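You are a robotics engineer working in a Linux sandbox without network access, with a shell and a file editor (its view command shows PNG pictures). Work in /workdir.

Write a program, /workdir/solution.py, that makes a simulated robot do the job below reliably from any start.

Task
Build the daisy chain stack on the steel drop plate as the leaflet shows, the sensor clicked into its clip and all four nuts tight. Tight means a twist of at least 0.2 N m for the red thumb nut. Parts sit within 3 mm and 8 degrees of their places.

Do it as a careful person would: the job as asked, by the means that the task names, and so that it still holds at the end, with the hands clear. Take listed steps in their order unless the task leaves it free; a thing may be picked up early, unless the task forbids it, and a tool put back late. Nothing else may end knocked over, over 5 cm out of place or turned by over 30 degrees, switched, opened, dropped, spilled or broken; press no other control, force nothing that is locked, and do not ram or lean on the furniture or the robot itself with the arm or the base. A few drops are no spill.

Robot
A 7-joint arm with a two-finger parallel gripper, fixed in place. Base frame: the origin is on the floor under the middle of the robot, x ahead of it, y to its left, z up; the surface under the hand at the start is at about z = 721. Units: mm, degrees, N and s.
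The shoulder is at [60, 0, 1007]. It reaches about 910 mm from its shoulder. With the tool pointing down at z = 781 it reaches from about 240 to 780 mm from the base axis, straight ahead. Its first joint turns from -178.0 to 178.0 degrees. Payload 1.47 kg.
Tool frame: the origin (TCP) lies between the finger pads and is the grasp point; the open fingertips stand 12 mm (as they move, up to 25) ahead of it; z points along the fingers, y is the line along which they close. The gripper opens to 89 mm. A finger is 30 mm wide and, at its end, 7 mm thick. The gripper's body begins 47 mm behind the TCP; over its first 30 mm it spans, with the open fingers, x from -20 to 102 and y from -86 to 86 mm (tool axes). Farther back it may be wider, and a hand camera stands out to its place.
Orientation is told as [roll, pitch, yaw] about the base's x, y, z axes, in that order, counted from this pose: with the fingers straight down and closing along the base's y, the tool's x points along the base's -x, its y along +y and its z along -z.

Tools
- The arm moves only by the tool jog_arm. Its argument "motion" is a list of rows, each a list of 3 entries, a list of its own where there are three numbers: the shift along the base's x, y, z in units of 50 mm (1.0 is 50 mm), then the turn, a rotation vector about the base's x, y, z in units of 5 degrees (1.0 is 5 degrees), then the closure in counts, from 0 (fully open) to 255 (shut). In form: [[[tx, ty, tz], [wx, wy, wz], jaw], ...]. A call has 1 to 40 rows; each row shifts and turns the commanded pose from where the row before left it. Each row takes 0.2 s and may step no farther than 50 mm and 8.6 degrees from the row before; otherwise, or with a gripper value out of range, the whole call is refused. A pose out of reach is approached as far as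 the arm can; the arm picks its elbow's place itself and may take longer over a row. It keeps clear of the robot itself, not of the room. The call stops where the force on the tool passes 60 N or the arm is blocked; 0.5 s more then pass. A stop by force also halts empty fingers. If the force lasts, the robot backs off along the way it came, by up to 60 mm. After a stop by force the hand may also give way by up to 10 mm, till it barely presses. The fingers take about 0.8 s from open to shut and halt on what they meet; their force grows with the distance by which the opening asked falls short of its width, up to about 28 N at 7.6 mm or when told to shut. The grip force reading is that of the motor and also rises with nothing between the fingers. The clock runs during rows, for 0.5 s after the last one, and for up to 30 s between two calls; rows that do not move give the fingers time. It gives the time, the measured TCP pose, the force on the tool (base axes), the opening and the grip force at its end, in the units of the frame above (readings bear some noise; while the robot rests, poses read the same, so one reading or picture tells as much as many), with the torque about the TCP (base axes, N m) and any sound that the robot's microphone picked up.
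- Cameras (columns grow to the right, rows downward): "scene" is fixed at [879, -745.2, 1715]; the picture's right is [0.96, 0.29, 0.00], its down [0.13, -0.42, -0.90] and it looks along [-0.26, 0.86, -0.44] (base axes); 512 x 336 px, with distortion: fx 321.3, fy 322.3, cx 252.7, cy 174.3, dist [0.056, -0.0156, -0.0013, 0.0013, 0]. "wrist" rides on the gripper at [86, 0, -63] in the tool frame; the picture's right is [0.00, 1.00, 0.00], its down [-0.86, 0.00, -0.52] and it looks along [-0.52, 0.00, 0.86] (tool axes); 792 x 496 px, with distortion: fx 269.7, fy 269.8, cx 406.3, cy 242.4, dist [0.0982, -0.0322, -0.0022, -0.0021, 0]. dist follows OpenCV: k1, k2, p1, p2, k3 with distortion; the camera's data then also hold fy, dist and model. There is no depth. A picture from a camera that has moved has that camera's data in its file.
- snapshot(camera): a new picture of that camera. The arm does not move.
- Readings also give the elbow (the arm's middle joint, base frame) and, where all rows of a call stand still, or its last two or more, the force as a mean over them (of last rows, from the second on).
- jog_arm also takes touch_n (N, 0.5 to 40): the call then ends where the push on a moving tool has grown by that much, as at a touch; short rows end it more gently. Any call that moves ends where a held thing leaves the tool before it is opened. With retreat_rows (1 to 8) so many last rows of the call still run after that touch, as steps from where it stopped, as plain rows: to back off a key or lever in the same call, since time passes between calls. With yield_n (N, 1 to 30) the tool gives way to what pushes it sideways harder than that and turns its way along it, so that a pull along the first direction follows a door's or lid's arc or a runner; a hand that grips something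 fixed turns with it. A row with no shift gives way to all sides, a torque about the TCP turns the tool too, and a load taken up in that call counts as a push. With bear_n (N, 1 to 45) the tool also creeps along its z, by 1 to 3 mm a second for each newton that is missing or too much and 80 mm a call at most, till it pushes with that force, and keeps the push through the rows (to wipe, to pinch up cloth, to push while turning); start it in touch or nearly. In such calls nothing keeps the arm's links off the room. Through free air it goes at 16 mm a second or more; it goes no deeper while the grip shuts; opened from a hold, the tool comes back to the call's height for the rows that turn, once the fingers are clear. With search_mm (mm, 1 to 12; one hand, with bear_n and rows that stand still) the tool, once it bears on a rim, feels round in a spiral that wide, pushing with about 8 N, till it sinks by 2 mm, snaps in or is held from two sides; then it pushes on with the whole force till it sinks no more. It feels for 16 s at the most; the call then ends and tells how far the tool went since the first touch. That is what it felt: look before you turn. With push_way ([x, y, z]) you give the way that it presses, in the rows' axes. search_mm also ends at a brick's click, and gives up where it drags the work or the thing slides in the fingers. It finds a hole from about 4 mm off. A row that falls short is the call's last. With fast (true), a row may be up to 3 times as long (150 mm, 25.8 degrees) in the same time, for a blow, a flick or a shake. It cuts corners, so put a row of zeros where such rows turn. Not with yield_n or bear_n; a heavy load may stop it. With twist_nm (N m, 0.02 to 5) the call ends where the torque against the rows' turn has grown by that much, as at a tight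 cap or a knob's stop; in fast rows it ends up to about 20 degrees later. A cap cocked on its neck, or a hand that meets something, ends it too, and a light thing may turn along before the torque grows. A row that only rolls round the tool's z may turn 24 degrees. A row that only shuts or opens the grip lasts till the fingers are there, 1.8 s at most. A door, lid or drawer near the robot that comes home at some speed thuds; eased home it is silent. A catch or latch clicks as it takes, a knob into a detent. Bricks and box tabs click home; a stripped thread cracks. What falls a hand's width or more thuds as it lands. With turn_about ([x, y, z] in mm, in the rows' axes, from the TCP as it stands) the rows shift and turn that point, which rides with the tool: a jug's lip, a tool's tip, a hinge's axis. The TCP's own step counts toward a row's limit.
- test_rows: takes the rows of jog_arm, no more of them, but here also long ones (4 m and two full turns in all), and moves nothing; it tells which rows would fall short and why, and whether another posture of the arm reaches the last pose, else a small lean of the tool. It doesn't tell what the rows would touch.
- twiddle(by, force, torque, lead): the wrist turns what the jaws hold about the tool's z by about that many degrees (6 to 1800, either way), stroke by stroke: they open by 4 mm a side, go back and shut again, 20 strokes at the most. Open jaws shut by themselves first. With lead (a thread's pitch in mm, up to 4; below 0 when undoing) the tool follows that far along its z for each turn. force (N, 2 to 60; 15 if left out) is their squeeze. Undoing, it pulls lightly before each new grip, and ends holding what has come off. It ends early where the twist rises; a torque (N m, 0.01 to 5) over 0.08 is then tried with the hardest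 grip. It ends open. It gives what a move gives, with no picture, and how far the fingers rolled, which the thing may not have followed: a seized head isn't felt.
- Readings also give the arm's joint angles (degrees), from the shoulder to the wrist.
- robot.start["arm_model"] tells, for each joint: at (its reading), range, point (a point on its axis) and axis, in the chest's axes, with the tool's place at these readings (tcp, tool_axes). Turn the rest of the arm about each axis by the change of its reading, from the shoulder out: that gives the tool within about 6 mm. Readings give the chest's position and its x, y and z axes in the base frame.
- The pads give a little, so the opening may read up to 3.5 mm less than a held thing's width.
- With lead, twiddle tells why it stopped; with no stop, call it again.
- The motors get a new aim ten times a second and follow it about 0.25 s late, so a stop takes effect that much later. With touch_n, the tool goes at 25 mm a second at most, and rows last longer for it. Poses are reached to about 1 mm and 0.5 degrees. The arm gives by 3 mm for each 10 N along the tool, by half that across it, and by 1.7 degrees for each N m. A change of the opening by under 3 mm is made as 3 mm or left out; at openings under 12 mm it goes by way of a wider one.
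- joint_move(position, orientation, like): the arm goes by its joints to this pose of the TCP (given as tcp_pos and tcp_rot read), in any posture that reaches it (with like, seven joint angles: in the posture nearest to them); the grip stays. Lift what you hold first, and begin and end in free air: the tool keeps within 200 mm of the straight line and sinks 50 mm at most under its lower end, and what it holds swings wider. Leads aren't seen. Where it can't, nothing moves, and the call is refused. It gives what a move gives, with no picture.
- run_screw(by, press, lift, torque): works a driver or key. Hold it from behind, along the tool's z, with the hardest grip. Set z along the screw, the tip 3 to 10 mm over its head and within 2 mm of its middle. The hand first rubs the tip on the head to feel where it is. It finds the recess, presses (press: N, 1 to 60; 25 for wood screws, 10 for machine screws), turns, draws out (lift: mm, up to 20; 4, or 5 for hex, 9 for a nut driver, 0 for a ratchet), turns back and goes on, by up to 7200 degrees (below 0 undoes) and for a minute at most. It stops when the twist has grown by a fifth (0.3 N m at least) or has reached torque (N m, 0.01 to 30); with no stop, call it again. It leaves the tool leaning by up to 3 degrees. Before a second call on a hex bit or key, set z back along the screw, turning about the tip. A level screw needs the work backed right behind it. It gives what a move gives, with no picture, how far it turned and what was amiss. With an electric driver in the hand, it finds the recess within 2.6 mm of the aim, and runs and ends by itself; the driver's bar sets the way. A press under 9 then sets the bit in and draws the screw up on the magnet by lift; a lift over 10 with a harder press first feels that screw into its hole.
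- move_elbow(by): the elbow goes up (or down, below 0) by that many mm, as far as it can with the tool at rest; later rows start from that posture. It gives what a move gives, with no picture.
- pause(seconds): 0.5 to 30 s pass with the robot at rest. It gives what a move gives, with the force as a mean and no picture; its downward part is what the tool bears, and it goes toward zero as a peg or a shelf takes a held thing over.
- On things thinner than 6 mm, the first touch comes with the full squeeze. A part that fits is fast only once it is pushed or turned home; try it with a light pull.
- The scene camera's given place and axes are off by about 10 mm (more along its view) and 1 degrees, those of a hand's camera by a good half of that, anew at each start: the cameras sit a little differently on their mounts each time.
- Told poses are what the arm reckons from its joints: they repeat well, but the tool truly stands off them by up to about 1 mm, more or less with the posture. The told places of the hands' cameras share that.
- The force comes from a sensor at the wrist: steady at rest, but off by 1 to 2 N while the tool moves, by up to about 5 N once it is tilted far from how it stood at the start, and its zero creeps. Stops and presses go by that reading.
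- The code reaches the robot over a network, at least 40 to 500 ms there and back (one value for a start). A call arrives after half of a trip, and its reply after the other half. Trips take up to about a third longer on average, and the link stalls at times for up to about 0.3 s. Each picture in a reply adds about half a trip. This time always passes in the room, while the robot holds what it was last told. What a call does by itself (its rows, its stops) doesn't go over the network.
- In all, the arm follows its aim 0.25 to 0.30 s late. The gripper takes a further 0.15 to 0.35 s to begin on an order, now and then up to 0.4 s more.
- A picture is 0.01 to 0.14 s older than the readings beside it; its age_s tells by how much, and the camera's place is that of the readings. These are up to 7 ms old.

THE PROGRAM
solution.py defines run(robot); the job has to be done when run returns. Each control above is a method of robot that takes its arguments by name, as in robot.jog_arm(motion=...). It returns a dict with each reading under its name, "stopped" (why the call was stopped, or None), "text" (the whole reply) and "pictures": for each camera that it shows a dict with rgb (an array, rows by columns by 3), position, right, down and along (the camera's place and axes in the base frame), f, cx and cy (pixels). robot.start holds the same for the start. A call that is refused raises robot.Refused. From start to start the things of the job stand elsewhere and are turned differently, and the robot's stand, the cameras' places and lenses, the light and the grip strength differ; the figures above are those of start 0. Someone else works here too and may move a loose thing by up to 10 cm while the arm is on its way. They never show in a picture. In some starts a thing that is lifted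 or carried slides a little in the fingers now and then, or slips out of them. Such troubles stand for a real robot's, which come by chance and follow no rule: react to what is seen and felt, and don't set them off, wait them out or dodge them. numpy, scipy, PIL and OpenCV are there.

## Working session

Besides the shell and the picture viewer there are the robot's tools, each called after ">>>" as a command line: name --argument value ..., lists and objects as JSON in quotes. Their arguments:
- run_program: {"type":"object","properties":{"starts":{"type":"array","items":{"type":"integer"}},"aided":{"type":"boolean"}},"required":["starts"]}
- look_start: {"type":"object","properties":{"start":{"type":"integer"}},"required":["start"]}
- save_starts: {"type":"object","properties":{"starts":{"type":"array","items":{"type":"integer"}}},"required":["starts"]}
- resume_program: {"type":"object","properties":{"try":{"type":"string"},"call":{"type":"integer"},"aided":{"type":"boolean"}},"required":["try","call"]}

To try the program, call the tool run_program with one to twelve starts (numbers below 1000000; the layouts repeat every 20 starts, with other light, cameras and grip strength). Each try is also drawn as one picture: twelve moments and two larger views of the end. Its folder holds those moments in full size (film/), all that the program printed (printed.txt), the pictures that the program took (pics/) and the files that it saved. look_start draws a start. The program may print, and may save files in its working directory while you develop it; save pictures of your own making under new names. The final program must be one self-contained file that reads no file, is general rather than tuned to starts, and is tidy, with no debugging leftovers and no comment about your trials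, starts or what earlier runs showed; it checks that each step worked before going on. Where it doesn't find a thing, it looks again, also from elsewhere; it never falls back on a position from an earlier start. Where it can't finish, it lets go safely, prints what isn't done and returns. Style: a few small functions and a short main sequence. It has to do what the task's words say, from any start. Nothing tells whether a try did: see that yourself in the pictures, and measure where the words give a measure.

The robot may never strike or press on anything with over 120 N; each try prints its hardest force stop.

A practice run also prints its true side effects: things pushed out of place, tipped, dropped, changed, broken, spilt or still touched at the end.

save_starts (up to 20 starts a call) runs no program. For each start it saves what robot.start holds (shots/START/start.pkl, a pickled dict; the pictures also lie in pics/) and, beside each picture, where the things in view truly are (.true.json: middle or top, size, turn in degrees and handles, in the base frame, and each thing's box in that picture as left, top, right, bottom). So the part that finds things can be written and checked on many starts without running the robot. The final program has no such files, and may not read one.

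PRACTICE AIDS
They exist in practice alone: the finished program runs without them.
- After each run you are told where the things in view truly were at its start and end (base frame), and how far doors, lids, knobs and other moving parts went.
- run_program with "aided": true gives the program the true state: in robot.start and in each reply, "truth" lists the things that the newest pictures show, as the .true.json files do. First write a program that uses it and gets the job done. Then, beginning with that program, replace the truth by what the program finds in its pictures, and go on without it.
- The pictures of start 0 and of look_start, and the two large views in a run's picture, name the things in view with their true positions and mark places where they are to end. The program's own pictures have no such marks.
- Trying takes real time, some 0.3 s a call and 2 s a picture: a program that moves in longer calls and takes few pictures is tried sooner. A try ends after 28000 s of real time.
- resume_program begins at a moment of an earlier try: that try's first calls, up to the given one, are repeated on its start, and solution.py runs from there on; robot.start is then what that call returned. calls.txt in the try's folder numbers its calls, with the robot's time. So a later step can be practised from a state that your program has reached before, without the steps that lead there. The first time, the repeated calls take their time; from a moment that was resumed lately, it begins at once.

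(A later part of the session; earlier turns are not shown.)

View /tmp/a.png

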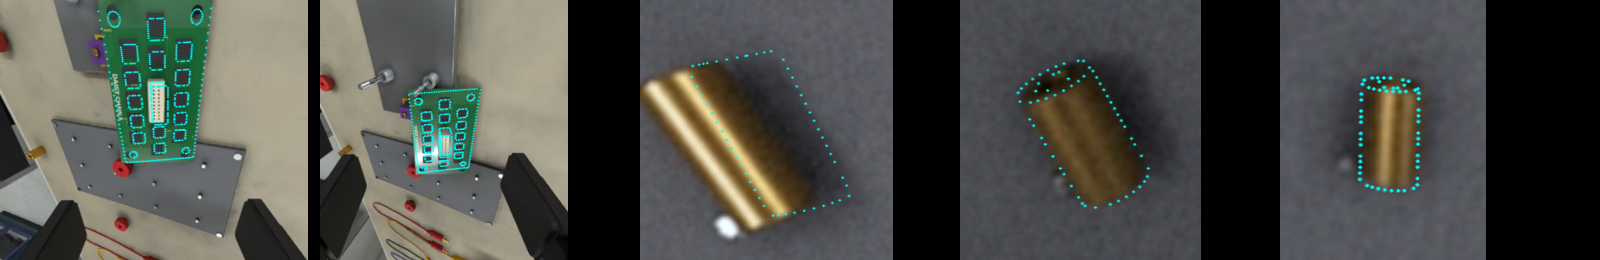

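```bash
cd /workdir && wc -l src/* && cat src/a_shapes.py src/b_views.py
```

```text
  260 src/a_shapes.py
  181 src/b_views.py
  207 src/c_find.py
  148 src/d_arm.py
  230 src/e_bench.py
  426 src/f_job.py
 1452 total
"""Builds the daisy chain stack on the steel drop plate.

The wrist camera finds each thing by matching a solid model of it to the edges in several
pictures; parts are then lowered into place by feel. Units: mm, degrees, N, N m.
"""
from copy import copy
from dataclasses import dataclass, replace
from functools import cache, cached_property
from itertools import combinations, cycle, pairwise, product

import cv2
import numpy as np
from scipy import ndimage
from scipy.optimize import least_squares
from scipy.spatial.transform import Rotation

# ---------------------------------------------------------------- geometry

UP = np.array([0.0, 0.0, 1.0])
SHOULDER = np.array([60.0, 0.0, 1007.0])
CAMERA = np.array([86.0, 0.0, -63.0])  # in the tool frame
NOMINAL_BENCH = 721.0
GAP = 16  # how much wider than a part the fingers open


def turn(axes, angles):
    return Rotation.from_euler(axes, angles, degrees=True).as_matrix()


def spin(vector):
    return Rotation.from_rotvec(vector, degrees=True).as_matrix()


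def wrap(angle):
    return (angle + 180) % 360 - 180


def nearest_turn(angle, other):
    """The angle, give or take full turns, that is nearest to the other."""
    return other + wrap(angle - other)


def angle_of(axes, others):
    return np.degrees(np.arccos(np.clip((np.trace(axes.T @ others) - 1) / 2, -1, 1)))


def heading(vector):
    return np.degrees(np.arctan2(vector[1], vector[0]))


def azimuth(point):
    return heading(point - SHOULDER)


def radius(point):
    return np.hypot(*(point - SHOULDER)[:2])


def polar(distance, angle, z):
    return SHOULDER * [1, 1, 0] + turn("z", angle)[:, 0] * distance + UP * z


def hand(facing, lean=0.0, bank=0.0):
    """Tool axes with the camera's side toward `facing` and the fingers leaning that way."""
    return turn("yxz", [-lean, bank, facing]) @ np.diag([1.0, -1.0, -1.0])


def hand_angles(axes):
    return (wrap(heading(axes[:, 1]) + 90), heading([-axes[2, 2], axes[2, 0]]),
            -np.degrees(np.arcsin(axes[2, 1])))


def grid(centre, half, step):
    """A level square of points."""
    x, y = np.meshgrid(*[np.arange(-half, half + step / 2, step)] * 2)
    return centre + np.stack([x, y, 0 * x], -1)


def tip_reach(opening):
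    """How far the fingertips stand ahead of the TCP."""
    return 25.2 - 0.0027 * (opening - 19) ** 2


def finger_points(opening):
    """Points on the finger on the tool's +y side."""
    return np.array([(x, opening / 2 + out * np.interp(back, [0, 35, 45, 57], [7, 13, 21, 33]),
                      tip_reach(opening) - back)
                     for back, x, out in product(range(0, 70, 6), range(-15, 16, 6), (0, 1))])


@cache
def hand_points(opening):
    """Points on the fingers, open and shut on a part, and on the body, camera and wrist."""
    fingers = [finger_points(width) * [1, side, 1]
               for width in (opening, opening - GAP + 2) for side in (1, -1)]
    body = [(x, y * np.interp(-z, [40, 60], [62, 84]), z) for x, y, z in product(
        range(-20, 21, 8), np.linspace(-1, 1, 23), range(-40, -130, -8))
            if z == -40 or abs(x) == 20 or abs(y) == 1]
    camera = [*product(range(26, 104, 7), range(-56, 57, 7), [-57])]
    wrist = [(56 * np.cos(w), 56 * np.sin(w), z)
             for w in np.radians(range(0, 360, 8)) for z in range(-92, -260, -7)]
    return np.vstack([*fingers, body, camera, wrist])


# ---------------------------------------------------------------- the things

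def box(x, y, low, high, length, width):
    return "box", x, y, low, high, length / 2, width / 2


def rod(x, y, low, high, diameter):
    return "rod", x, y, low, high, diameter / 2, diameter / 2


def spacer(length):
    return [rod(0, 0, 0, length, 13.8), rod(0, 0, 0, 0, 7), rod(0, 0, length, length, 7)]


@dataclass(frozen=True, eq=False)
class Kind:
    """A sort of thing. Its solids are measured from the middle of its foot."""
    name: str
    solids: list  # the first one has the colour
    hue: tuple  # range in degrees; None for bare metal
    height: float
    grip_at: float = 0.0  # height of the point by which it is held
    covers: tuple = ()  # solids of other things that sit on it


HOLES = [(-56, 29), (56, 29), (-56, -29), (56, -29)]
CHIPS = [*product((-36, -18, 0, 18, 36), (-21, 21)), *product((-50, -31, 31, 50), (0,))]
BOARD_SOLIDS = ([box(0, 0, 0, 1.6, 132, 77), box(0, 0, 1.6, 16.6, 32, 13)]
                + [box(x, y, 2.2, 2.2, 12, 12) for x, y in CHIPS]
                + [rod(x, y, 1.6, 1.6, 8) for x, y in HOLES])
STACK_X, CLIP_X, PLATE_TOP, CLIP_TOP, POST_TOP = -16.0, 78.75, 14.0, 19.8, 60.6
POSTS = [(STACK_X + x, y) for x, y in HOLES]
CLIP_SIZES = [(PLATE_TOP, CLIP_TOP, 22.7, 22.7), (CLIP_TOP, CLIP_TOP, 18.3, 18.3)]
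PLATE_SOLIDS = ([box(CLIP_X, 0, *size) for size in CLIP_SIZES]
                + [box(0, 0, PLATE_TOP, PLATE_TOP, 189, 101.5)]
                + [rod(x, y, PLATE_TOP, 58, 5.8) for x, y in POSTS]
                + [rod(x, y, POST_TOP, POST_TOP, 4.4) for x, y in POSTS])

GOLD = (25, 65)
PLATE = Kind("steel drop plate", PLATE_SOLIDS, GOLD, POST_TOP)
CLIP = Kind("clip", [box(0, 0, *size) for size in CLIP_SIZES], GOLD, CLIP_TOP)
SENSOR = Kind("sensor", [box(0, 0, 0, 20, 16, 16), rod(0, 0, 20, 24, 5.5)], (245, 315), 24, 14)
SILVER = Kind("silver spacer", spacer(12), None, 12, 6)
BRASS = Kind("brass spacer", spacer(24), GOLD, 24, 12)
GREEN = Kind("green board", BOARD_SOLIDS, (95, 175), 16.6, 10)
BLUE = Kind("blue board", BOARD_SOLIDS, (195, 240), 16.6, 10)
NUT = Kind("thumb nut", [rod(0, 0, 5, 15, 24.2), rod(0, 0, 15, 15, 6.8), rod(0, 0, 0, 5, 13)],
           (-25, 22), 15, 9)
BOARDS = (GREEN, BLUE)


@dataclass(eq=False)
class Thing:
    kind: Kind
    axes: np.ndarray
    foot: np.ndarray
    score: float = 0.0

    def at(self, points):
        """Base-frame place of points given in the thing's own frame."""
        return self.foot + np.asarray(points) @ self.axes.T

    def local(self, points):
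        return (points - self.foot) @ self.axes

    @property
    def middle(self):
        return self.at(UP * self.kind.height / 2)

    @property
    def upright(self):
        return self.axes[2, 2] > 0.97

    @property
    def up(self):
        """The way in which it is lifted off; only a board can lie propped up."""
        return self.axes[:, 2] if self.kind in BOARDS else UP

    def same_as(self, other):
        return self.kind is other.kind and np.linalg.norm(self.middle - other.middle) < 11

    def seen_from(self, origin, axes):
        return replace(self, axes=axes.T @ self.axes, foot=(self.foot - origin) @ axes)

    def carried_by(self, origin, axes):
        return replace(self, axes=axes @ self.axes, foot=origin + axes @ self.foot)

    def distance(self, points):
        """How far each of the points is from the thing."""
        local, gaps = self.local(np.atleast_2d(points)), []
        for shape, x, y, _, high, a, b in [*self.kind.solids, *self.kind.covers]:
            off = abs(local[:, :2] - [x, y])
            side = np.hypot(*off.T) - a if shape == "rod" else np.hypot(*(off - [a, b]).clip(0).T)
            gaps.append(np.hypot(side.clip(0), (abs(local[:, 2] - high / 2) - high / 2).clip(0)))
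        return np.min(gaps, 0)


def filling(solid):
    """Points spread through a solid."""
    _, x, y, low, high, a, b = solid
    ring = [(np.cos(w), np.sin(w)) for w in np.radians(np.arange(0, 360, 15))]
    return np.array([(x + 0.85 * a * c, y + 0.85 * b * s, z)
                     for c, s in ring for z in np.linspace(low, high, 4)[1:]])


def hidden(solids, points, eye):
    """Which of the points do the solids hide from the eye?"""
    covered = np.zeros(len(points), bool)
    ray = eye - points + 1e-9
    for shape, x, y, low, high, a, b in solids:
        if high - low < 1:
            continue
        origin = points - [x, y, (low + high) / 2]
        half = np.array([a, b, (high - low) / 2]) - 0.05
        enter, leave = (-np.sign(ray) * half - origin) / ray, (np.sign(ray) * half - origin) / ray
        if shape == "rod":
            square = (ray[:, :2] ** 2).sum(1)
            nearest = -(origin * ray)[:, :2].sum(1) / square
            chord = nearest ** 2 - ((origin[:, :2] ** 2).sum(1) - half[0] ** 2) / square
            chord = np.sign(chord) * np.sqrt(abs(chord))
            enter[:, :2], leave[:, :2] = (nearest - chord)[:, None], (nearest + chord)[:, None]
        covered |= np.maximum(enter.max(1), 0) < leave.min(1)
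    return covered


def segment(start, end):
    """Points along a straight edge, each with the edge's direction."""
    way = np.subtract(end, start)
    length = np.linalg.norm(way)
    along = np.linspace(1.5, length - 1.5, int(min(length / 1.5, 30)))[:, None] / length
    return np.hstack([start + along * way, 0 * along + way / length])


def outline(kind, eye, streaks=0):
    """Points on the edges and streaks of light that the eye sees, and their directions."""
    edges = []
    for shape, x, y, low, high, a, b in kind.solids:
        levels = (low, high) if high - low > 3 else (high,)
        if shape == "box":
            corners = [(x + a, y + b), (x - a, y + b), (x - a, y - b), (x + a, y - b)]
            edges += [segment((*corners[i - 1], z), (*corners[i], z))
                      for i in range(4) for z in levels]
        else:
            w = np.linspace(0, 2 * np.pi, int(max(20, 4 * a)), endpoint=False)
            edges += [np.column_stack([x + a * np.cos(w), y + a * np.sin(w), z + 0 * w,
                                       -np.sin(w), np.cos(w), 0 * w]) for z in levels]
            side = np.arccos(a / max(a, np.hypot(eye[0] - x, eye[1] - y)))
            w = np.arctan2(eye[1] - y, eye[0] - x) + np.linspace(-side, side, 2 + streaks)
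            corners = zip(x + a * np.cos(w), y + a * np.sin(w))
        if len(levels) == 2:
            edges += [segment((*corner, low), (*corner, high)) for corner in corners]
    edges = np.vstack(edges)
    edges = edges[~hidden([*kind.solids, *kind.covers], edges[:, :3], eye)]
    return edges[:, :3], edges[:, 3:]


# ---------------------------------------------------------------- pictures

BENCH_TINT = np.array([156.0, 152.0, 136.0], np.float32)  # pictures are balanced to this


def sample(image, pixels):
    """Image values at a list or a 2-D array of pixel positions."""
    if pixels.ndim == 2:
        return sample(image, pixels[None])[0]
    return np.float32(cv2.remap(image, np.float32(pixels), None, cv2.INTER_LINEAR,
                                borderMode=cv2.BORDER_REPLICATE))


class View:
    """One wrist picture. `mount` corrects the camera's told place, `gain` its colours."""

    def __init__(self, picture, screens, mount, gain):
        self.rgb, self.gain = np.asarray(picture["rgb"]), gain
        self.screens = screens  # point clouds of what rides in front of the camera
        self.told_eye = np.array(picture["position"], float)
        self.told_axes = Rotation.from_matrix(
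            np.column_stack([picture["right"], picture["down"], picture["along"]])).as_matrix()
        self.focal = np.array([picture["f"], picture.get("fy", picture["f"])])
        self.centre = np.array([picture["cx"], picture["cy"]])
        self.distortion = np.array(picture.get("dist", np.zeros(5)), float)
        self.masks = {}
        self.correct(mount)

    def correct(self, mount):
        self.eye = self.told_eye + self.told_axes @ mount[:3]
        self.axes = self.told_axes @ spin(mount[3:])

    def screened(self, screens):
        """The same view, with other things masked."""
        view = copy(self)
        view.screens = screens
        vars(view).pop("window", None)
        return view

    def project(self, points):
        q = (points - self.eye) @ self.axes
        x, y = (q[..., i] / np.maximum(q[..., 2], 1e-3) for i in (0, 1))
        k1, k2, p1, p2, k3 = self.distortion
        r2 = np.minimum(x * x + y * y, 2.6)
        scale = 1 + r2 * (k1 + r2 * (k2 + r2 * k3)) + 2 * (p1 * y + p2 * x)
        flat = np.stack([x * scale + p2 * r2, y * scale + p1 * r2], -1)
        return np.where(r2[..., None] < 2.6, flat * self.focal + self.centre, -99.0)

    @cached_property
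    def window(self):
        """The part of the picture that is clear of the gripper."""
        mask = np.zeros(self.rgb.shape[:2], np.uint8)
        mask[4:-50, 4:-4] = 1
        for screen in self.screens:
            pixels = self.project(screen)
            if len(pixels := pixels[pixels[:, 0] > -99]):
                hull = cv2.convexHull(pixels.astype(np.int32))
                cv2.fillConvexPoly(mask, hull, 0)
                cv2.polylines(mask, [hull], True, 0, 5)
        return mask

    def shows(self, pixels):
        return sample(self.window, pixels) > 0

    @cached_property
    def image(self):
        return np.int16(cv2.GaussianBlur(self.rgb * self.gain, (0, 0), 0.6) + 0.5)

    @cached_property
    def grain(self):
        """Edge normals as doubled angles: 1000 long on a clear edge, 0 on a plain face."""
        gx, gy = (cv2.Scharr(self.image, cv2.CV_32F, *d) / 32 for d in ((1, 0), (0, 1)))
        xx, yy, xy = (gx * gx).sum(2), (gy * gy).sum(2), (gx * gy).sum(2)
        power = xx + yy + 0.3 * cv2.GaussianBlur(xx + yy, (0, 0), 2) + 25
        return np.int16(1000 * np.dstack([(xx - yy) / power, 2 * xy / power]))

    def coloured(self, hue):
        """Where the picture shows the hue, or no colour at all for None."""
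        if hue not in self.masks:
            h, s, v = cv2.split(cv2.cvtColor(np.float32(self.image), cv2.COLOR_RGB2HSV))
            mask = s < 0.3 if hue is None else ((h - hue[0]) % 360 < hue[1] - hue[0]) & (s > 0.3)
            self.masks[hue] = np.uint8(mask & (v > 25))
        return self.masks[hue]

    @cached_property
    def glints(self):
        """Small colourless things that stand out from what is around them."""
        grey = np.uint8(np.clip(110 * np.log1p(self.image.mean(2) / 30), 0, 255))
        contrast = cv2.absdiff(grey, cv2.medianBlur(grey, 51))
        return (contrast.clip(10, 50) - 10) * self.coloured(None)

    @cached_property
    def bare(self):
        """Where the picture shows the bare bench."""
        ratio = np.log(cv2.GaussianBlur(self.image / BENCH_TINT, (0, 0), 1) + 1e-3)
        light = ratio.mean(2)
        tint = np.linalg.norm(ratio - light[..., None], axis=2)
        plain = cv2.morphologyEx(light, cv2.MORPH_GRADIENT, np.ones((3, 3))) < 0.05
        patches, _ = ndimage.label(ndimage.binary_opening(plain & (tint < 0.06), iterations=2))
        return np.uint8(patches == np.bincount(patches.ravel(), minlength=2)[1:].argmax() + 1)

    def edges_of(self, thing):
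        """Visible edge points of a thing: place, pixel, normal and pixels per mm of shift."""
        streaks = 4 if thing.kind is SILVER and not thing.upright else 0
        points, ways = outline(thing.kind, thing.local(self.eye), streaks)
        points, ways = thing.at(points), ways @ thing.axes.T
        pixels = self.project(points)
        rates = np.stack([self.project(points + e) - pixels for e in np.eye(3)], -1)
        ways = np.einsum("nij,nj->ni", rates, ways)
        length = np.linalg.norm(ways, axis=1)
        seen = self.shows(pixels) & (length > 0.2 * np.linalg.norm(rates, axis=(1, 2)))
        if not thing.upright:  # edges that fall on one another count once
            cells = pixels // (2 * self.focal / np.linalg.norm(thing.foot - self.eye)) @ [1, 1j]
            seen = np.flatnonzero(seen)[np.unique(cells[seen], return_index=True)[1]]
        normals = ways[seen, ::-1] * [1, -1] / length[seen, None]
        return points[seen], pixels[seen], normals, rates[seen]


def from_above(views, points, layer):
    """layer(view) at the points, for each view; masked where the view doesn't show them."""
    pixels = [view.project(points) for view in views]
    return np.ma.array([sample(layer(view), p) for view, p in zip(views, pixels)],
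                       mask=[~view.shows(p) for view, p in zip(views, pixels)])


# ---------------------------------------------------------------- camera calibration

MOUNT_SPREAD = np.array([5, 5, 9, 0.6, 0.6, 0.6])


def features(view):
    """Marks in the picture as seen from above: their rays (camera frame) and descriptors."""
    height = view.eye[2] - NOMINAL_BENCH
    points = grid(view.eye - UP * height, 1.3 * height, height / 300)
    pixels = view.project(points)
    grey = cv2.normalize(cv2.cvtColor(view.rgb, cv2.COLOR_RGB2GRAY), None, 0, 255, cv2.NORM_MINMAX)
    sift = cv2.SIFT_create(1200, contrastThreshold=0.015)
    inside = ((pixels > 6) & (pixels < np.array(grey.shape[::-1]) - 6)).all(2)
    marks, descriptors = sift.detectAndCompute(np.uint8(sample(grey, pixels)), np.uint8(inside))
    places = points[0, 0] + np.array([(*mark.pt, 0) for mark in marks]) * height / 300
    rays = (places - view.eye) @ view.axes
    return rays / np.linalg.norm(rays, axis=1, keepdims=True), descriptors


def crossings(views, pairs, rays, mount):
    """For pairs of rays: by how much they miss each other, where, and at what angle."""
    for view in views:
        view.correct(mount)
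    eyes = np.array([view.eye for view in views])[pairs]
    a, b = np.einsum("nkij,nkj->kni", np.array([view.axes for view in views])[pairs], rays)
    normal, base = np.cross(a, b), eyes[:, 1] - eyes[:, 0]
    sine = np.linalg.norm(normal, axis=1) + 1e-9
    depth = (np.cross(base, b) * normal).sum(1) / sine ** 2
    return (base * normal).sum(1) / sine, eyes[:, 0] + a * depth[:, None], sine


def calibrate(views):
    """The camera's mount error and the bench's height, from marks seen in several views."""
    found = [features(view) for view in views]
    pairs, rays = [], []
    for i, j in combinations(range(len(views)), 2):
        for best, second in cv2.BFMatcher().knnMatch(found[i][1], found[j][1], k=2):
            if best.distance < 0.7 * second.distance:
                pairs.append((i, j))
                rays.append((found[i][0][best.queryIdx], found[j][0][best.trainIdx]))
    pairs, rays, mount = np.array(pairs), np.array(rays), np.zeros(6)
    miss, places, sine = crossings(views, pairs, rays, mount)
    keep = (abs(miss) < 30) & (sine > 0.15) & (abs(places[:, 2] - NOMINAL_BENCH) < 120)
    pairs, rays = pairs[keep], rays[keep]
    for scale in (5, 1.5, 0.5):
        mount = least_squares(lambda m: np.r_[crossings(views, pairs, rays, m)[0], m / MOUNT_SPREAD],
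                              mount, loss="cauchy", f_scale=scale).x
    miss, places, _ = crossings(views, pairs, rays, mount)
    places = places[abs(miss) < 1]

    def area(level):
        return len(np.unique(places[abs(places[:, 2] - level) < 2, :2] // 25, axis=0))

    return mount, max(NOMINAL_BENCH + np.arange(-18, 16.0), key=area) - 1
```

```bash
cd /workdir && cat src/c_find.py src/d_arm.py
```

```text
# ---------------------------------------------------------------- matching models to pictures

FAINT, FAIR, GOOD, SURE = 0.18, 0.23, 0.28, 0.4  # scores of a match
HANDLED = 1.0  # the score of a part that the hand was just at


def edge_offsets(view, thing, reach):
    """For each edge point: its place, pixels per mm, the real edge's offset and a weight."""
    points, pixels, normals, rates = view.edges_of(thing)
    if len(points) < 8:
        return None
    steps = np.arange(-reach - 1, reach + 1.1, 0.5)
    across = pixels[:, None] + steps[:, None] * normals[:, None]
    along = normals[:, None, ::-1] * [1, -1]
    profile = sum(sample(view.image, across + k * along) for k in (-1, 0, 1)) / 3
    slope, steps = np.linalg.norm(profile[:, 2:] - profile[:, :-2], axis=2), steps[2:-2]
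    peak = slope[:, 1:-1] * (slope[:, 1:-1] >= np.maximum(slope[:, :-2], slope[:, 2:]))
    best, row = (np.sqrt(peak) * np.exp(-(steps / reach) ** 2)).argmax(1), np.arange(len(peak))
    a, b, c = (slope[row, best + k] for k in range(3))
    offset = steps[best] + 0.25 * np.clip((c - a) / (2 * b - a - c + 1e-6), -1, 1)
    weight = peak[row, best] ** 2 / (b ** 2 + 144) / (1 + (4 * offset / reach) ** 2)
    return points, np.einsum("ni,nij->nj", normals, rates), offset, weight


def fit(views, things, spread, reaches=(4, 3, 2, 2), mount=None):
    """Moves the things onto the edges in the views; refines the mount, too, if one is given.

    spread tells how far they may plausibly shift along and turn about the base axes.
    """
    spreads = np.r_[np.tile(spread, len(things)), MOUNT_SPREAD * (mount is not None)] + 1e-4
    per_degree = np.array([1, 1, 1, *np.radians([1, 1, 1])])
    total = np.zeros(len(spreads))
    for reach in reaches:
        normal = np.diag(spreads ** -2.0)
        pull = -normal @ total
        for (i, thing), view in product(enumerate(things), views):
            if edges := edge_offsets(view, thing, reach):
                points, rate, offset, weight = edges
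                own = np.c_[rate, np.cross(points - thing.middle, rate)]
                camera = -np.c_[rate @ view.axes, np.cross(points - view.eye, rate) @ view.axes]
                jacobian = np.c_[own * per_degree, camera * per_degree]
                slots = np.r_[6 * i:6 * i + 6, -6:0]
                normal[np.ix_(slots, slots)] += jacobian.T @ (jacobian * weight[:, None])
                pull[slots] += jacobian.T @ (weight * offset)
        step = np.linalg.solve(normal, pull)
        total += step
        for thing, move in zip(things, step.reshape(-1, 6)):
            middle = thing.middle + move[:3]
            thing.axes = spin(move[3:]) @ thing.axes
            thing.foot = thing.foot + middle - thing.middle
        if mount is not None:
            mount += step[-6:]
            for view in views:
                view.correct(mount)


def edge_match(views, thing, shifts=np.zeros((1, 3))):
    """How well the thing's outline lies on real edges (0 to 1), for each shift of it."""
    total, count = np.zeros(len(shifts)), 20
    for view in views:
        _, pixels, normals, rates = view.edges_of(thing)
        if len(pixels):
            doubled = np.c_[normals[:, 0] ** 2 - normals[:, 1] ** 2, 2 * normals.prod(1)]
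            grain = sample(view.grain, pixels + (rates @ shifts.T).transpose(2, 0, 1))
            total += grain.reshape(len(shifts), -1) @ doubled.ravel() / 1000
            count += len(pixels)
    return total / count


def colour_match(views, points, hue):
    """The share of the points that show the hue."""
    share = from_above(views, points, lambda view: view.coloured(hue))
    return share.mean() if share.count() else 0.0


def rate(views, thing):
    """Scores the thing by its outline and its colour."""
    colour = colour_match(views, thing.at(filling(thing.kind.solids[0])), thing.kind.hue)
    thing.score = edge_match(views, thing)[0] * min(1.0, colour / (0.4 if thing.kind.hue else 0.7))
    return thing.score


def best_pose(views, poses, half, step, plane=np.eye(3)):
    """The best match among the poses, each shifted about along the plane's first two axes."""
    shifts = grid(np.zeros(3), half, step).reshape(-1, 3) @ plane.T
    scores = np.array([edge_match(views, pose, shifts) for pose in poses])
    pose, shift = np.unravel_index(scores.argmax(), scores.shape)
    return replace(poses[pose], foot=poses[pose].foot + shifts[shift], score=scores.max())


def resting_poses(kind, spot, tumbled):
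    """The ways a thing may rest at a spot of the bench."""
    if kind is CLIP or kind in BOARDS:
        yaws = range(0, 90, 10) if kind is CLIP else range(0, 180, 3)
        return [Thing(kind, turn("z", yaw), spot) for yaw in yaws]
    _, _, _, low, high, half, _ = kind.solids[0]
    turns = [(0, yaw) for yaw in (range(0, 90, 15) if kind is SENSOR else [0])]
    if tumbled or kind is SENSOR:
        turns += product([90], range(0, 360 if kind in (SENSOR, NUT) else 180, 15))
    if tumbled and kind is NUT:
        turns.append((180, 0))
    poses = []
    for (tilt, yaw), level in product(turns, (0, 6, PLATE_TOP) if tumbled else (0, 6)):
        axes, centre = turn("yz", [tilt, yaw]), (low + high) / 2
        height = {0: centre, 90: half, 180: high - centre}[tilt]
        poses.append(Thing(kind, axes, spot + UP * (level + height) - axes[:, 2] * centre))
    return poses


def likely_spots(views, kind, centre, half, count):
    """Spots of the bench over which something of the kind's colour and size shows."""
    step = 2.0
    _, _, _, low, high, size, _ = kind.solids[0]
    points = grid(centre, half, step)
    layer = (lambda view: view.coloured(kind.hue)) if kind.hue else (lambda view: view.glints)
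    seen = from_above(views, points + UP * (low + high) / 2, layer)
    share = np.float32(seen.sum(0).filled(0) / (seen.count(0) + 0.5))
    near, wide = (cv2.GaussianBlur(share, (0, 0), k * size / step) for k in (0.75, 1.5))
    blob = near if kind in BOARDS else wide if kind is CLIP else near - wide
    peaks = (blob == ndimage.maximum_filter(blob, 7)) & (blob > 0.005)
    return points[peaks][np.argsort(-blob[peaks])[:count]]


def turn_right_way(views, thing):
    """Settles which end of a sensor has the stud and which side of a board the label."""
    if thing.kind is SENSOR and thing.axes[2, 2] < 0.7:
        other = replace(thing, axes=thing.axes @ turn("x", 180), foot=thing.at(UP * 20))
        stud = filling(SENSOR.solids[1])
        return max(thing, other, key=lambda pose: colour_match(views, pose.at(stud), GOLD))
    if thing.kind in BOARDS:
        other = replace(thing, axes=thing.axes @ turn("z", 180))
        label = np.array([*product(range(-18, 19), (-34.5, -33.5, -32.5), [1.6])])
        return max(thing, other, key=lambda pose: from_above(
            views, pose.at(label), lambda view: view.image[..., 0]).mean())
    return thing


def propped_pose(views, board):
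    """The pose of a board that lies on something: it spans its patch of colour in each view."""
    ways = np.array([turn("z", angle)[:2, 0] for angle in range(0, 360, 10)]).T
    corners, spans = np.array([*product((-66, 66), (-38.5, 38.5), [1])]), []
    for view in views:
        patches, _ = ndimage.label(view.coloured(board.kind.hue))
        hit = sample(np.float32(patches), view.project(grid(board.foot, 60, 4)).round())
        patch = np.bincount(np.int32(hit.ravel()), minlength=2)[1:].argmax() + 1
        spans.append((np.argwhere(patches == patch)[:, ::-1] @ ways).max(0, initial=-1e3))

    def pose(move):
        return replace(board, axes=spin(move[3:]) @ board.axes, foot=board.foot + move[:3])

    def misses(move):
        reached = [(view.project(pose(move).at(corners)) @ ways).max(0) for view in views]
        return np.subtract(reached, spans).ravel() / 3

    tries = [least_squares(misses, [0, 0, lift, tilt, tilt, yaw], loss="cauchy", max_nfev=60)
             for (lift, tilt), yaw in product(((20, 15), (20, -15), (50, 0)), (-60, 0, 60))]
    board = pose(min(tries, key=lambda result: result.cost).x)
    fit(views, [board], [3] * 6, (6, 4, 3, 2, 2))
    return replace(turn_right_way(views, board), score=0.9 * rate(views, board) * board.axes[2, 2])


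def distinct(things):
    """The best match of each place, the best one first."""
    things = sorted(things, key=lambda thing: -thing.score)
    return [thing for i, thing in enumerate(things) if not any(map(thing.same_as, things[:i]))]


def find(views, kind, centre, half, count, tumbled=False):
    """Things of a kind on the bench around `centre`, the best match first."""
    found = []
    for spot in likely_spots(views, kind, centre, half, count):
        near = [view for view in views if view.shows(view.project(grid(spot, 12, 6))).mean() > 0.7]
        near = sorted(near, key=lambda view: np.linalg.norm(view.eye - spot))[:4]
        if len(near) < 2:
            continue
        slack = (15, 1.5) if kind in BOARDS else (9, 1)
        thing = best_pose(near[:3], resting_poses(kind, spot, tumbled), *slack)
        thing = turn_right_way(near, thing)
        rise = 3 * (kind is CLIP or kind in BOARDS)
        fit(near, [thing], [3, 3, rise, 0, 0, 5], (3, 2, 2))
        if rate(near, thing) < 0.55 and kind in BOARDS and tumbled:
            thing = max(thing, propped_pose(near, thing), key=lambda pose: pose.score)
        like_a_plug = kind in (NUT, BRASS) and not thing.upright
        if thing.score > (0.46 if like_a_plug else GOOD):
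            found.append(thing)
    return distinct(found)


def settle_plate(views, poses, slack, spread):
    """The plate, fitted and scored, starting from the best of these poses."""
    plate = best_pose(views[-5:], poses, slack, 1)
    fit(views, [plate], spread)
    return replace(plate, score=edge_match(views, plate)[0])


def find_plates(views, kind, centre, half):
    """Where the plate may be, going by its clip or by the sensor in that."""
    plates = []
    for marker, level, count in ((CLIP, 0, 25), (SENSOR, PLATE_TOP, 3)):
        for found in find(views, marker, centre + UP * level, half, count)[:4]:
            turns = [turn("z", heading(found.axes[:, 1]) + side + off)
                     for side in range(0, 360, 90) for off in range(-6, 7)]
            poses = [Thing(kind, axes, found.foot - axes @ [CLIP_X, 0, level]) for axes in turns]
            plates.append(settle_plate(views, poses, 2, [3, 3, 3, 0, 0, 2]))
    return distinct(plate for plate in plates if plate.score > GOOD)


# ---------------------------------------------------------------- the arm

EASY_REACH = 530


class Mishap(Exception):
    """An attempt went wrong; the step may be tried again."""


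class Slip(Mishap):
    def __init__(self, part):
        super().__init__(f"the {part.kind.name} slipped out of the fingers")
        self.part = part


class Arm:
    """The robot, with the pose that it was last told (its aim) and the part that it holds."""

    def __init__(self, robot):
        self.robot, self.jaw, self.sounds = robot, 0, ""
        self.load = None  # the held part, in the tool frame
        self.load_sighting = 0.0  # where it showed in the picture when it was taken
        self.note(robot.start)
        self.forget_aim()

    def note(self, reply):
        self.reply = reply
        self.position = np.array(reply["tcp_pos"], float)
        self.axes = turn("xyz", reply["tcp_rot"]) @ np.diag([-1.0, 1.0, -1.0])
        self.force, self.opening = np.array(reply["force"], float), reply["grip_width"]
        self.joints, self.twist = reply["joint angles"], reply["torque"][2]
        self.sounds += str(reply.get("heard", ""))

    def forget_aim(self):
        self.aim, self.aim_axes, self.readings = self.position, self.axes, 0

    @property
    def held(self):
        return self.load.carried_by(self.position, self.axes)

    def jog(self, rows, **options):
        """Runs the rows; tells whether they ended early."""
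        for first in range(0, len(rows), 40):
            self.note(self.robot.jog_arm(motion=rows[first:first + 40], **options))
            if self.load and (self.opening < 6 or "left the tool" in str(self.reply["stopped"])):
                part, self.load = self.held, None
                self.forget_aim()
                raise Slip(part)
            if self.reply["stopped"]:
                return True
        return False

    def line(self, start, start_axes, end, axes, step):
        """Rows of a straight move, turning the way that keeps the wrist within its range."""
        first, last = np.array(hand_angles(start_axes)), np.array(hand_angles(axes))
        first[0] = nearest_turn(first[0], azimuth(start) - self.joints[6])
        last[0] = nearest_turn(last[0], azimuth(end) if angle_of(start_axes, axes) > 3 else first[0])
        count = 1 + int(max(np.linalg.norm(end - start) / step,
                            np.linalg.norm(last - first) / max(7.5, step / 6)))
        path = [start_axes, *(hand(*angles) for angles in np.linspace(first, last, count + 1)[1:])]
        turns = [Rotation.from_matrix(b @ a.T).as_rotvec(degrees=True) for a, b in pairwise(path)]
        return [[((end - start) / count / 50).tolist(), (w / 5).tolist(), self.jaw] for w in turns]

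    def rows(self, point, axes, step):
        """Rows that lead to a pose; large turns are made where the arm isn't stretched."""
        stops = [(self.aim, self.aim_axes), (point, axes)]
        if angle_of(self.aim_axes, axes) > 30:
            stops[1:1] = [(polar(EASY_REACH, azimuth(place), place[2]), its_axes)
                          for place, its_axes in stops if radius(place) > EASY_REACH + 20]
        return [row for a, b in pairwise(stops) for row in self.line(*a, *b, step)]

    def move(self, point, axes=None, step=40, **guard):
        """Goes to a pose, `step` mm a row; tells whether the guard felt a touch."""
        start, axes = self.aim, self.aim_axes if axes is None else axes
        stopped = self.jog(self.rows(point, axes, step), **guard)
        self.aim, self.aim_axes = point, axes
        if "row's line" in self.reply["text"]:
            way = (point - start) / np.linalg.norm(point - start)
            self.aim = start + way * ((self.position - start) @ way)
        elif stopped or "out of reach" in self.reply["text"]:
            self.forget_aim()
            raise Mishap("the arm didn't get where it was sent")
        elif not guard:
            self.check_aim()
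        return stopped

    def check_aim(self):
        """In free air the readings scatter round the aim, so their running mean recovers it."""
        error = self.position - self.aim
        self.readings = 1 if abs(error).max() > 1.3 else min(self.readings + 1, 10)
        self.aim = self.aim + error / self.readings
        if abs(self.axes - self.aim_axes).max() > np.radians(0.8) or self.readings == 1:
            self.aim_axes = self.axes

    def feel(self, distance, force, step=1):
        """Goes up, or down below 0, till it meets that force; tells whether it did."""
        return self.move(self.aim + UP * distance, step=step, touch_n=force)

    def open(self, width):
        self.load, self.jaw = None, int(np.clip(255 * (1 - width / 88.7), 0, 255))
        self.jog([[[0, 0, 0], [0, 0, 0], self.jaw]])

    def shut(self):
        self.open(0)

    def roll(self, angle, step, **options):
        """Turns the hand clockwise as seen from above; tells whether it ended early."""
        count = int(abs(angle) / step) + 1
        stopped = self.jog([[[0, 0, 0], [0, 0, -angle / count / 5], self.jaw]] * count, **options)
        self.aim_axes = hand(hand_angles(self.axes)[0])
        return stopped

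    def can_reach(self, point, axes, height):
        """Can the arm get there by way of that height?"""
        above = np.array([*point[:2], height])
        rows = self.rows(above, axes, 100)
        rows.append([((point - above) / 50).tolist(), [0, 0, 0], self.jaw])
        return "fall short" not in self.robot.test_rows(motion=rows)["text"]

    def straighten(self):
        """Gets the wrist the usual way round and the elbow up, if they have strayed."""
        sideways = turn("z", azimuth(self.position))[:, 1]
        if self.joints[5] < 0 or abs(self.joints[4]) > 90:
            self.go_home()
        elif abs((self.reply["elbow"] - SHOULDER) @ sideways) > 50:
            self.note(self.robot.move_elbow(by=200))

    def go_home(self):
        """Goes to a plain posture high over the bench."""
        if self.aim[2] < 930:
            self.move(polar(450, azimuth(self.aim), 1000))
        angle = float(np.clip(azimuth(self.position), -30, 100))
        self.note(self.robot.joint_move(position=polar(450, angle, 1000).tolist(),
                                        orientation=[0, 0, wrap(angle - 180)],
                                        like=[angle, -5, 0, 115, 0, 70, 0]))
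        self.forget_aim()


def within_reach(point, axes):
    """Is the pose one that the arm takes easily, with its wrist well off the bench?"""
    wrist = point - 247 * axes[:, 2]
    x, y, z = (wrist - SHOULDER) @ axes
    facing, lean, _ = hand_angles(axes)
    side = abs(wrap(facing - azimuth(point)))
    return (np.hypot(z, np.hypot(x, y) - 76) < 630 and radius(wrist) > 190
            and (side < 166 if lean < 42 else 70 < side < 135))
```

```bash
cd /workdir && cat src/e_bench.py; 
```

```text
# ---------------------------------------------------------------- the bench and what is on it

WORK_HALF = 560  # half the side of the square that is searched
STOCK = {SENSOR: 1, SILVER: 4, GREEN: 1, BRASS: 4, BLUE: 1, NUT: 4}
LEVEL = [2, 2, 0, 0, 0, 2]  # spread of a fit that keeps a thing at its height


class Bench:
    """What is known of the work place, and the ways of looking at it."""

    def __init__(self, arm):
        self.arm, self.z = arm, NOMINAL_BENCH
        self.mount, self.gain = np.zeros(6), np.ones(3, np.float32)
        self.plate, self.parts = None, []
        self.duds = []  # parts that couldn't be gripped, each with the hand's axes
        self.deck = PLATE_TOP  # height of the stack's top face
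        self.cells = self.heights = None
        self.sweep_offsets = cycle([(0, 0), (-60, 12), (50, -10)])

    @property
    def centre(self):
        return polar(480, 45, self.z)

    def under(self, point):
        return np.array([*point[:2], self.z])

    def snap(self):
        arm = self.arm
        screens = [finger_points(arm.opening) * [1, side, 1] for side in (1, -1)]
        if arm.load:
            _, _, _, _, high, a, b = arm.load.kind.solids[0]
            screens.append(arm.load.at([*product((-a, a), (-b, b), (0, high))]))
        return View(arm.robot.snapshot(camera="wrist")["pictures"]["wrist"],
                    [arm.position + screen @ arm.axes.T for screen in screens], self.mount, self.gain)

    def view_from(self, eye, axes):
        self.arm.move(eye - axes @ CAMERA, axes)
        return self.snap()

    def sweep(self):
        """Views of the whole work area, from other places each time."""
        self.arm.open(89)
        self.arm.go_home()
        out, round_by = next(self.sweep_offsets)
        stops = [(400 + out, angle, 1030, 15) for angle in (90, 65, 40, 15, -10)]
        stops += [(640 - abs(out), angle, 1060, 30) for angle in (0, 22, 44, 66, 88)]
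        return [self.view_from(polar(distance, angle + round_by, z), hand(angle + round_by, lean))
                for distance, angle, z, lean in stops]

    def orbit(self, spot):
        """Views of one spot from all sides."""
        turns = [hand(azimuth(spot) + side, lean)
                 for side, lean in ((135, 0), (70, 30), (0, -10), (-70, 30), (-135, 0))]
        return [self.view_from(spot + axes @ [86, 0, -240], axes) for axes in turns]

    def get_to_know(self):
        """Calibrates the camera and finds the plate, the parts and the free room."""
        views = self.sweep() + self.orbit(self.centre)
        self.mount, self.z = calibrate(views)
        cells = grid(polar(540, 45, self.z), 200, 5)
        self.gain *= BENCH_TINT / [np.ma.median(from_above(views, cells, lambda v: v.rgb[..., c]))
                                   for c in range(3)]
        plates = (find_plates(views, PLATE, self.centre, WORK_HALF)
                  or find_plates(self.sweep(), PLATE, self.centre, WORK_HALF))
        if not plates:
            raise Mishap("the steel drop plate wasn't found")
        self.plate = plates[0]
        self.take_stock(views, BOARDS)
        large = [self.plate, *self.parts]
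        fit(views, large, [3, 3, 3, 0, 0, 2], [3] * 12 + [2] * 8, self.mount)
        self.z = np.mean([thing.foot[2] for thing in large if abs(thing.foot[2] - self.plate.foot[2]) < 2])
        self.take_stock(views, (SENSOR, SILVER, BRASS, NUT))
        self.carve(views)

    def touch_plate(self):
        """Sets all heights right by touching the plate with the fingertips."""
        arm, axes, tips = self.arm, hand(azimuth(self.plate.foot)), tip_reach(19)
        arm.open(19)
        for _ in range(3):
            self.travel(self.plate.at([STACK_X, 0, POST_TOP + tips + 8]), axes)
            touched = arm.feel(PLATE_TOP - POST_TOP, 5, 5) or arm.feel(-15, 3)
            error = arm.position[2] - tips - PLATE_TOP - self.z
            views = self.follow_plate(self.plate.foot, axes, (35, -35))
            if touched and abs(error) < 8:
                self.z = self.plate.foot[2] = self.z + error
                self.mount[:3] += error * UP @ views[0].axes
                return
        raise Mishap("the plate wasn't felt where it was seen")

    def search(self, views, kind, centre, half, count):
        """Loose things of a kind that lie any way up on the bench or on the stack."""
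        if kind is SILVER:
            posts = [self.plate.at(filling(rod(x, y, 0, POST_TOP, 7))) for x, y in POSTS]
            views = [view.screened(view.screens + posts) for view in views]
        found = find(views, kind, centre, half, count, tumbled=True)
        if kind not in BOARDS and self.plate.distance(centre) < half:
            high = find(views, kind, self.plate.at(UP * self.deck), 100, count, tumbled=True)
            found += [thing for thing in high if self.plate.distance(self.under(thing.middle)) == 0]
        return self.loose(found)

    def take_stock(self, views, kinds):
        for kind in kinds:
            count = 110 if kind is SILVER else 3 * STOCK[kind] + 1
            found = self.loose(find(views, kind, self.centre, WORK_HALF, count))
            if sum(thing.score > SURE for thing in found) < STOCK[kind]:
                found = self.search(views, kind, self.centre, WORK_HALF, count)
            self.parts = [part for part in self.parts if part.kind is not kind]
            self.remember(found[:STOCK[kind] + 2])

    def best_guess(self, kind):
        """The part of that kind to try next: of the sure ones, that nearest to the plate."""
        def merit(part):
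            return part.score == HANDLED, min(part.score, SURE), -self.plate.distance(part.foot)[0]

        return max((part for part in self.parts if part.kind is kind), key=merit, default=None)

    def loose(self, things):
        """Those of the things that aren't part of the stack or just features of a board."""
        boards = [part for part in self.parts if part.kind in BOARDS]
        kept = []
        for thing in things:
            doubts = sum(thing.same_as(dud) for dud, _ in self.duds)
            if thing.kind is SILVER:
                doubts += 3 * any(board.distance(self.under(thing.middle)) < 4 for board in boards)
            if self.plate.distance(thing.middle) > 4:
                kept.append(replace(thing, score=thing.score * 0.85 ** doubts))
        return distinct(thing for thing in kept if thing.score > FAIR)

    def remember(self, things):
        for thing in things:
            self.parts = [part for part in self.parts if not part.same_as(thing)] + [thing]

    def add_to_stack(self, kind, seat):
        """Notes that a part now covers some of the plate."""
        x, y, z = seat
        covers = [(shape, u + x, v + y, low + z, high + z, a + 1, b + 1)
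                  for shape, u, v, low, high, a, b in kind.solids if high > low]
        self.plate.kind = replace(PLATE, covers=(*self.plate.kind.covers, *covers))
        if kind in BOARDS:
            self.deck = z + kind.solids[0][4]

    def carve(self, views):
        """Maps how high things may stand: a point is free if some view sees bare bench past it."""
        self.cells = grid(self.centre, WORK_HALF, 4)
        self.heights = np.full(self.cells.shape[:2], 200, np.float32)
        for height in (160, 125, 100, 80, 62, 46, 32, 20, 12, 6, 0):
            bare = from_above(views, self.cells + UP * height, lambda view: view.bare)
            self.heights[bare.sum(0).filled(0) > 0.9] = height

    def crowding(self, point, axes, opening):
        """A cost for having the hand there: high near known things, endless out of reach."""
        if not all(within_reach(np.r_[point[:2], z], axes) for z in (point[2], self.clear_height)):
            return np.inf
        points = point + hand_points(round(opening)) @ axes.T
        tops = sample(self.heights, (points - self.cells[0, 0])[:, :2] / 4)
        cost = 0.02 * np.clip((self.z + tops - points[:, 2]) / 6, 0, 1).sum()
        cost += 0.03 * max(0.0, np.hypot(*(points - SHOULDER).T[:2]).max() - 720)
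        for thing in [self.plate, *self.parts]:
            low = points[points[:, 2] < thing.foot[2] + thing.kind.height + 9]
            gap = thing.distance(low).min(initial=9)
            if gap == 0 and thing is self.plate:
                return np.inf
            cost += 0.3 * (9 - gap) ** 2 + 15 * max(0.0, 4 - gap)
        return cost if points[:, 2].min() > self.z - 3 else np.inf

    def free_spots(self, room):
        """Spots of bare bench in easy reach, with about that much room round them."""
        gaps = 4 * ndimage.distance_transform_edt(self.heights == 0)[::6, ::6].ravel()
        spots = np.array([self.under(cell) for cell in self.cells[::6, ::6].reshape(-1, 3)])
        for thing in [self.plate, *self.parts]:
            gaps = np.minimum(gaps, thing.distance(spots))
        awkward = np.array([max(0, abs(radius(spot) - 470) - 120) for spot in spots])
        way = np.linalg.norm(spots - self.arm.position, axis=1)
        return spots[np.argsort((room - gaps).clip(0) + 0.3 * awkward + 0.01 * way)[:12]]

    @property
    def clear_height(self):
        load = self.arm.load
        return self.z + (150 if load and load.kind in BOARDS else 115)

    def choose(self, poses):
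        """Of the poses (cost, point, axes, opening), the reachable one that has most room."""
        costs = [cost + self.crowding(*pose) for cost, *pose in poses]
        for best in np.argsort(costs)[:30]:
            _, point, axes, _ = poses[best]
            if costs[best] < np.inf and self.arm.can_reach(point, axes, self.clear_height):
                return point, axes
        raise Mishap("it is out of reach")

    def rise(self):
        if self.arm.aim[2] < self.clear_height - 3:
            self.arm.move(np.array([*self.arm.aim[:2], self.clear_height]), step=25)

    def travel(self, point, axes):
        """Goes to a pose over the top of everything."""
        self.rise()
        self.arm.move(np.array([*point[:2], max(point[2], self.clear_height)]), axes)
        if point[2] < self.clear_height:
            if self.arm.move(point, step=5, touch_n=8):
                raise Mishap("something is in the hand's way")
            self.arm.check_aim()

    def look_at(self, spot, axes, sides):
        """Views from over a spot, with the hand that far to its sides."""
        views = []
        for side in sides:
            angle = azimuth(spot) + np.degrees(side / radius(spot))
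            self.travel(polar(radius(spot), angle, self.clear_height), axes)
            views.append(self.snap())
        return views

    def refit_plate(self, views):
        poses = [replace(self.plate, axes=self.plate.axes @ turn("z", off)) for off in range(-4, 5)]
        return settle_plate(views, poses, 6, LEVEL)

    def follow_plate(self, spot, axes, sides):
        """Brings the plate's pose up to date; it is loose and may have been moved."""
        views = self.look_at(spot, axes, sides)
        plate, last = self.refit_plate(views), self.plate.foot
        for sides in ((130, 0, -130), (-200, -70, 70, 200)):
            if plate.score < GOOD:
                views = self.look_at(last, hand(azimuth(last), 20), sides)
                plate = distinct([self.refit_plate(views),
                                  *find_plates(views, self.plate.kind, last, 260)])[0]
        if plate.score < FAIR:
            raise Mishap("the plate is out of sight")
        self.plate = replace(plate, foot=self.under(plate.foot))
        return views
```

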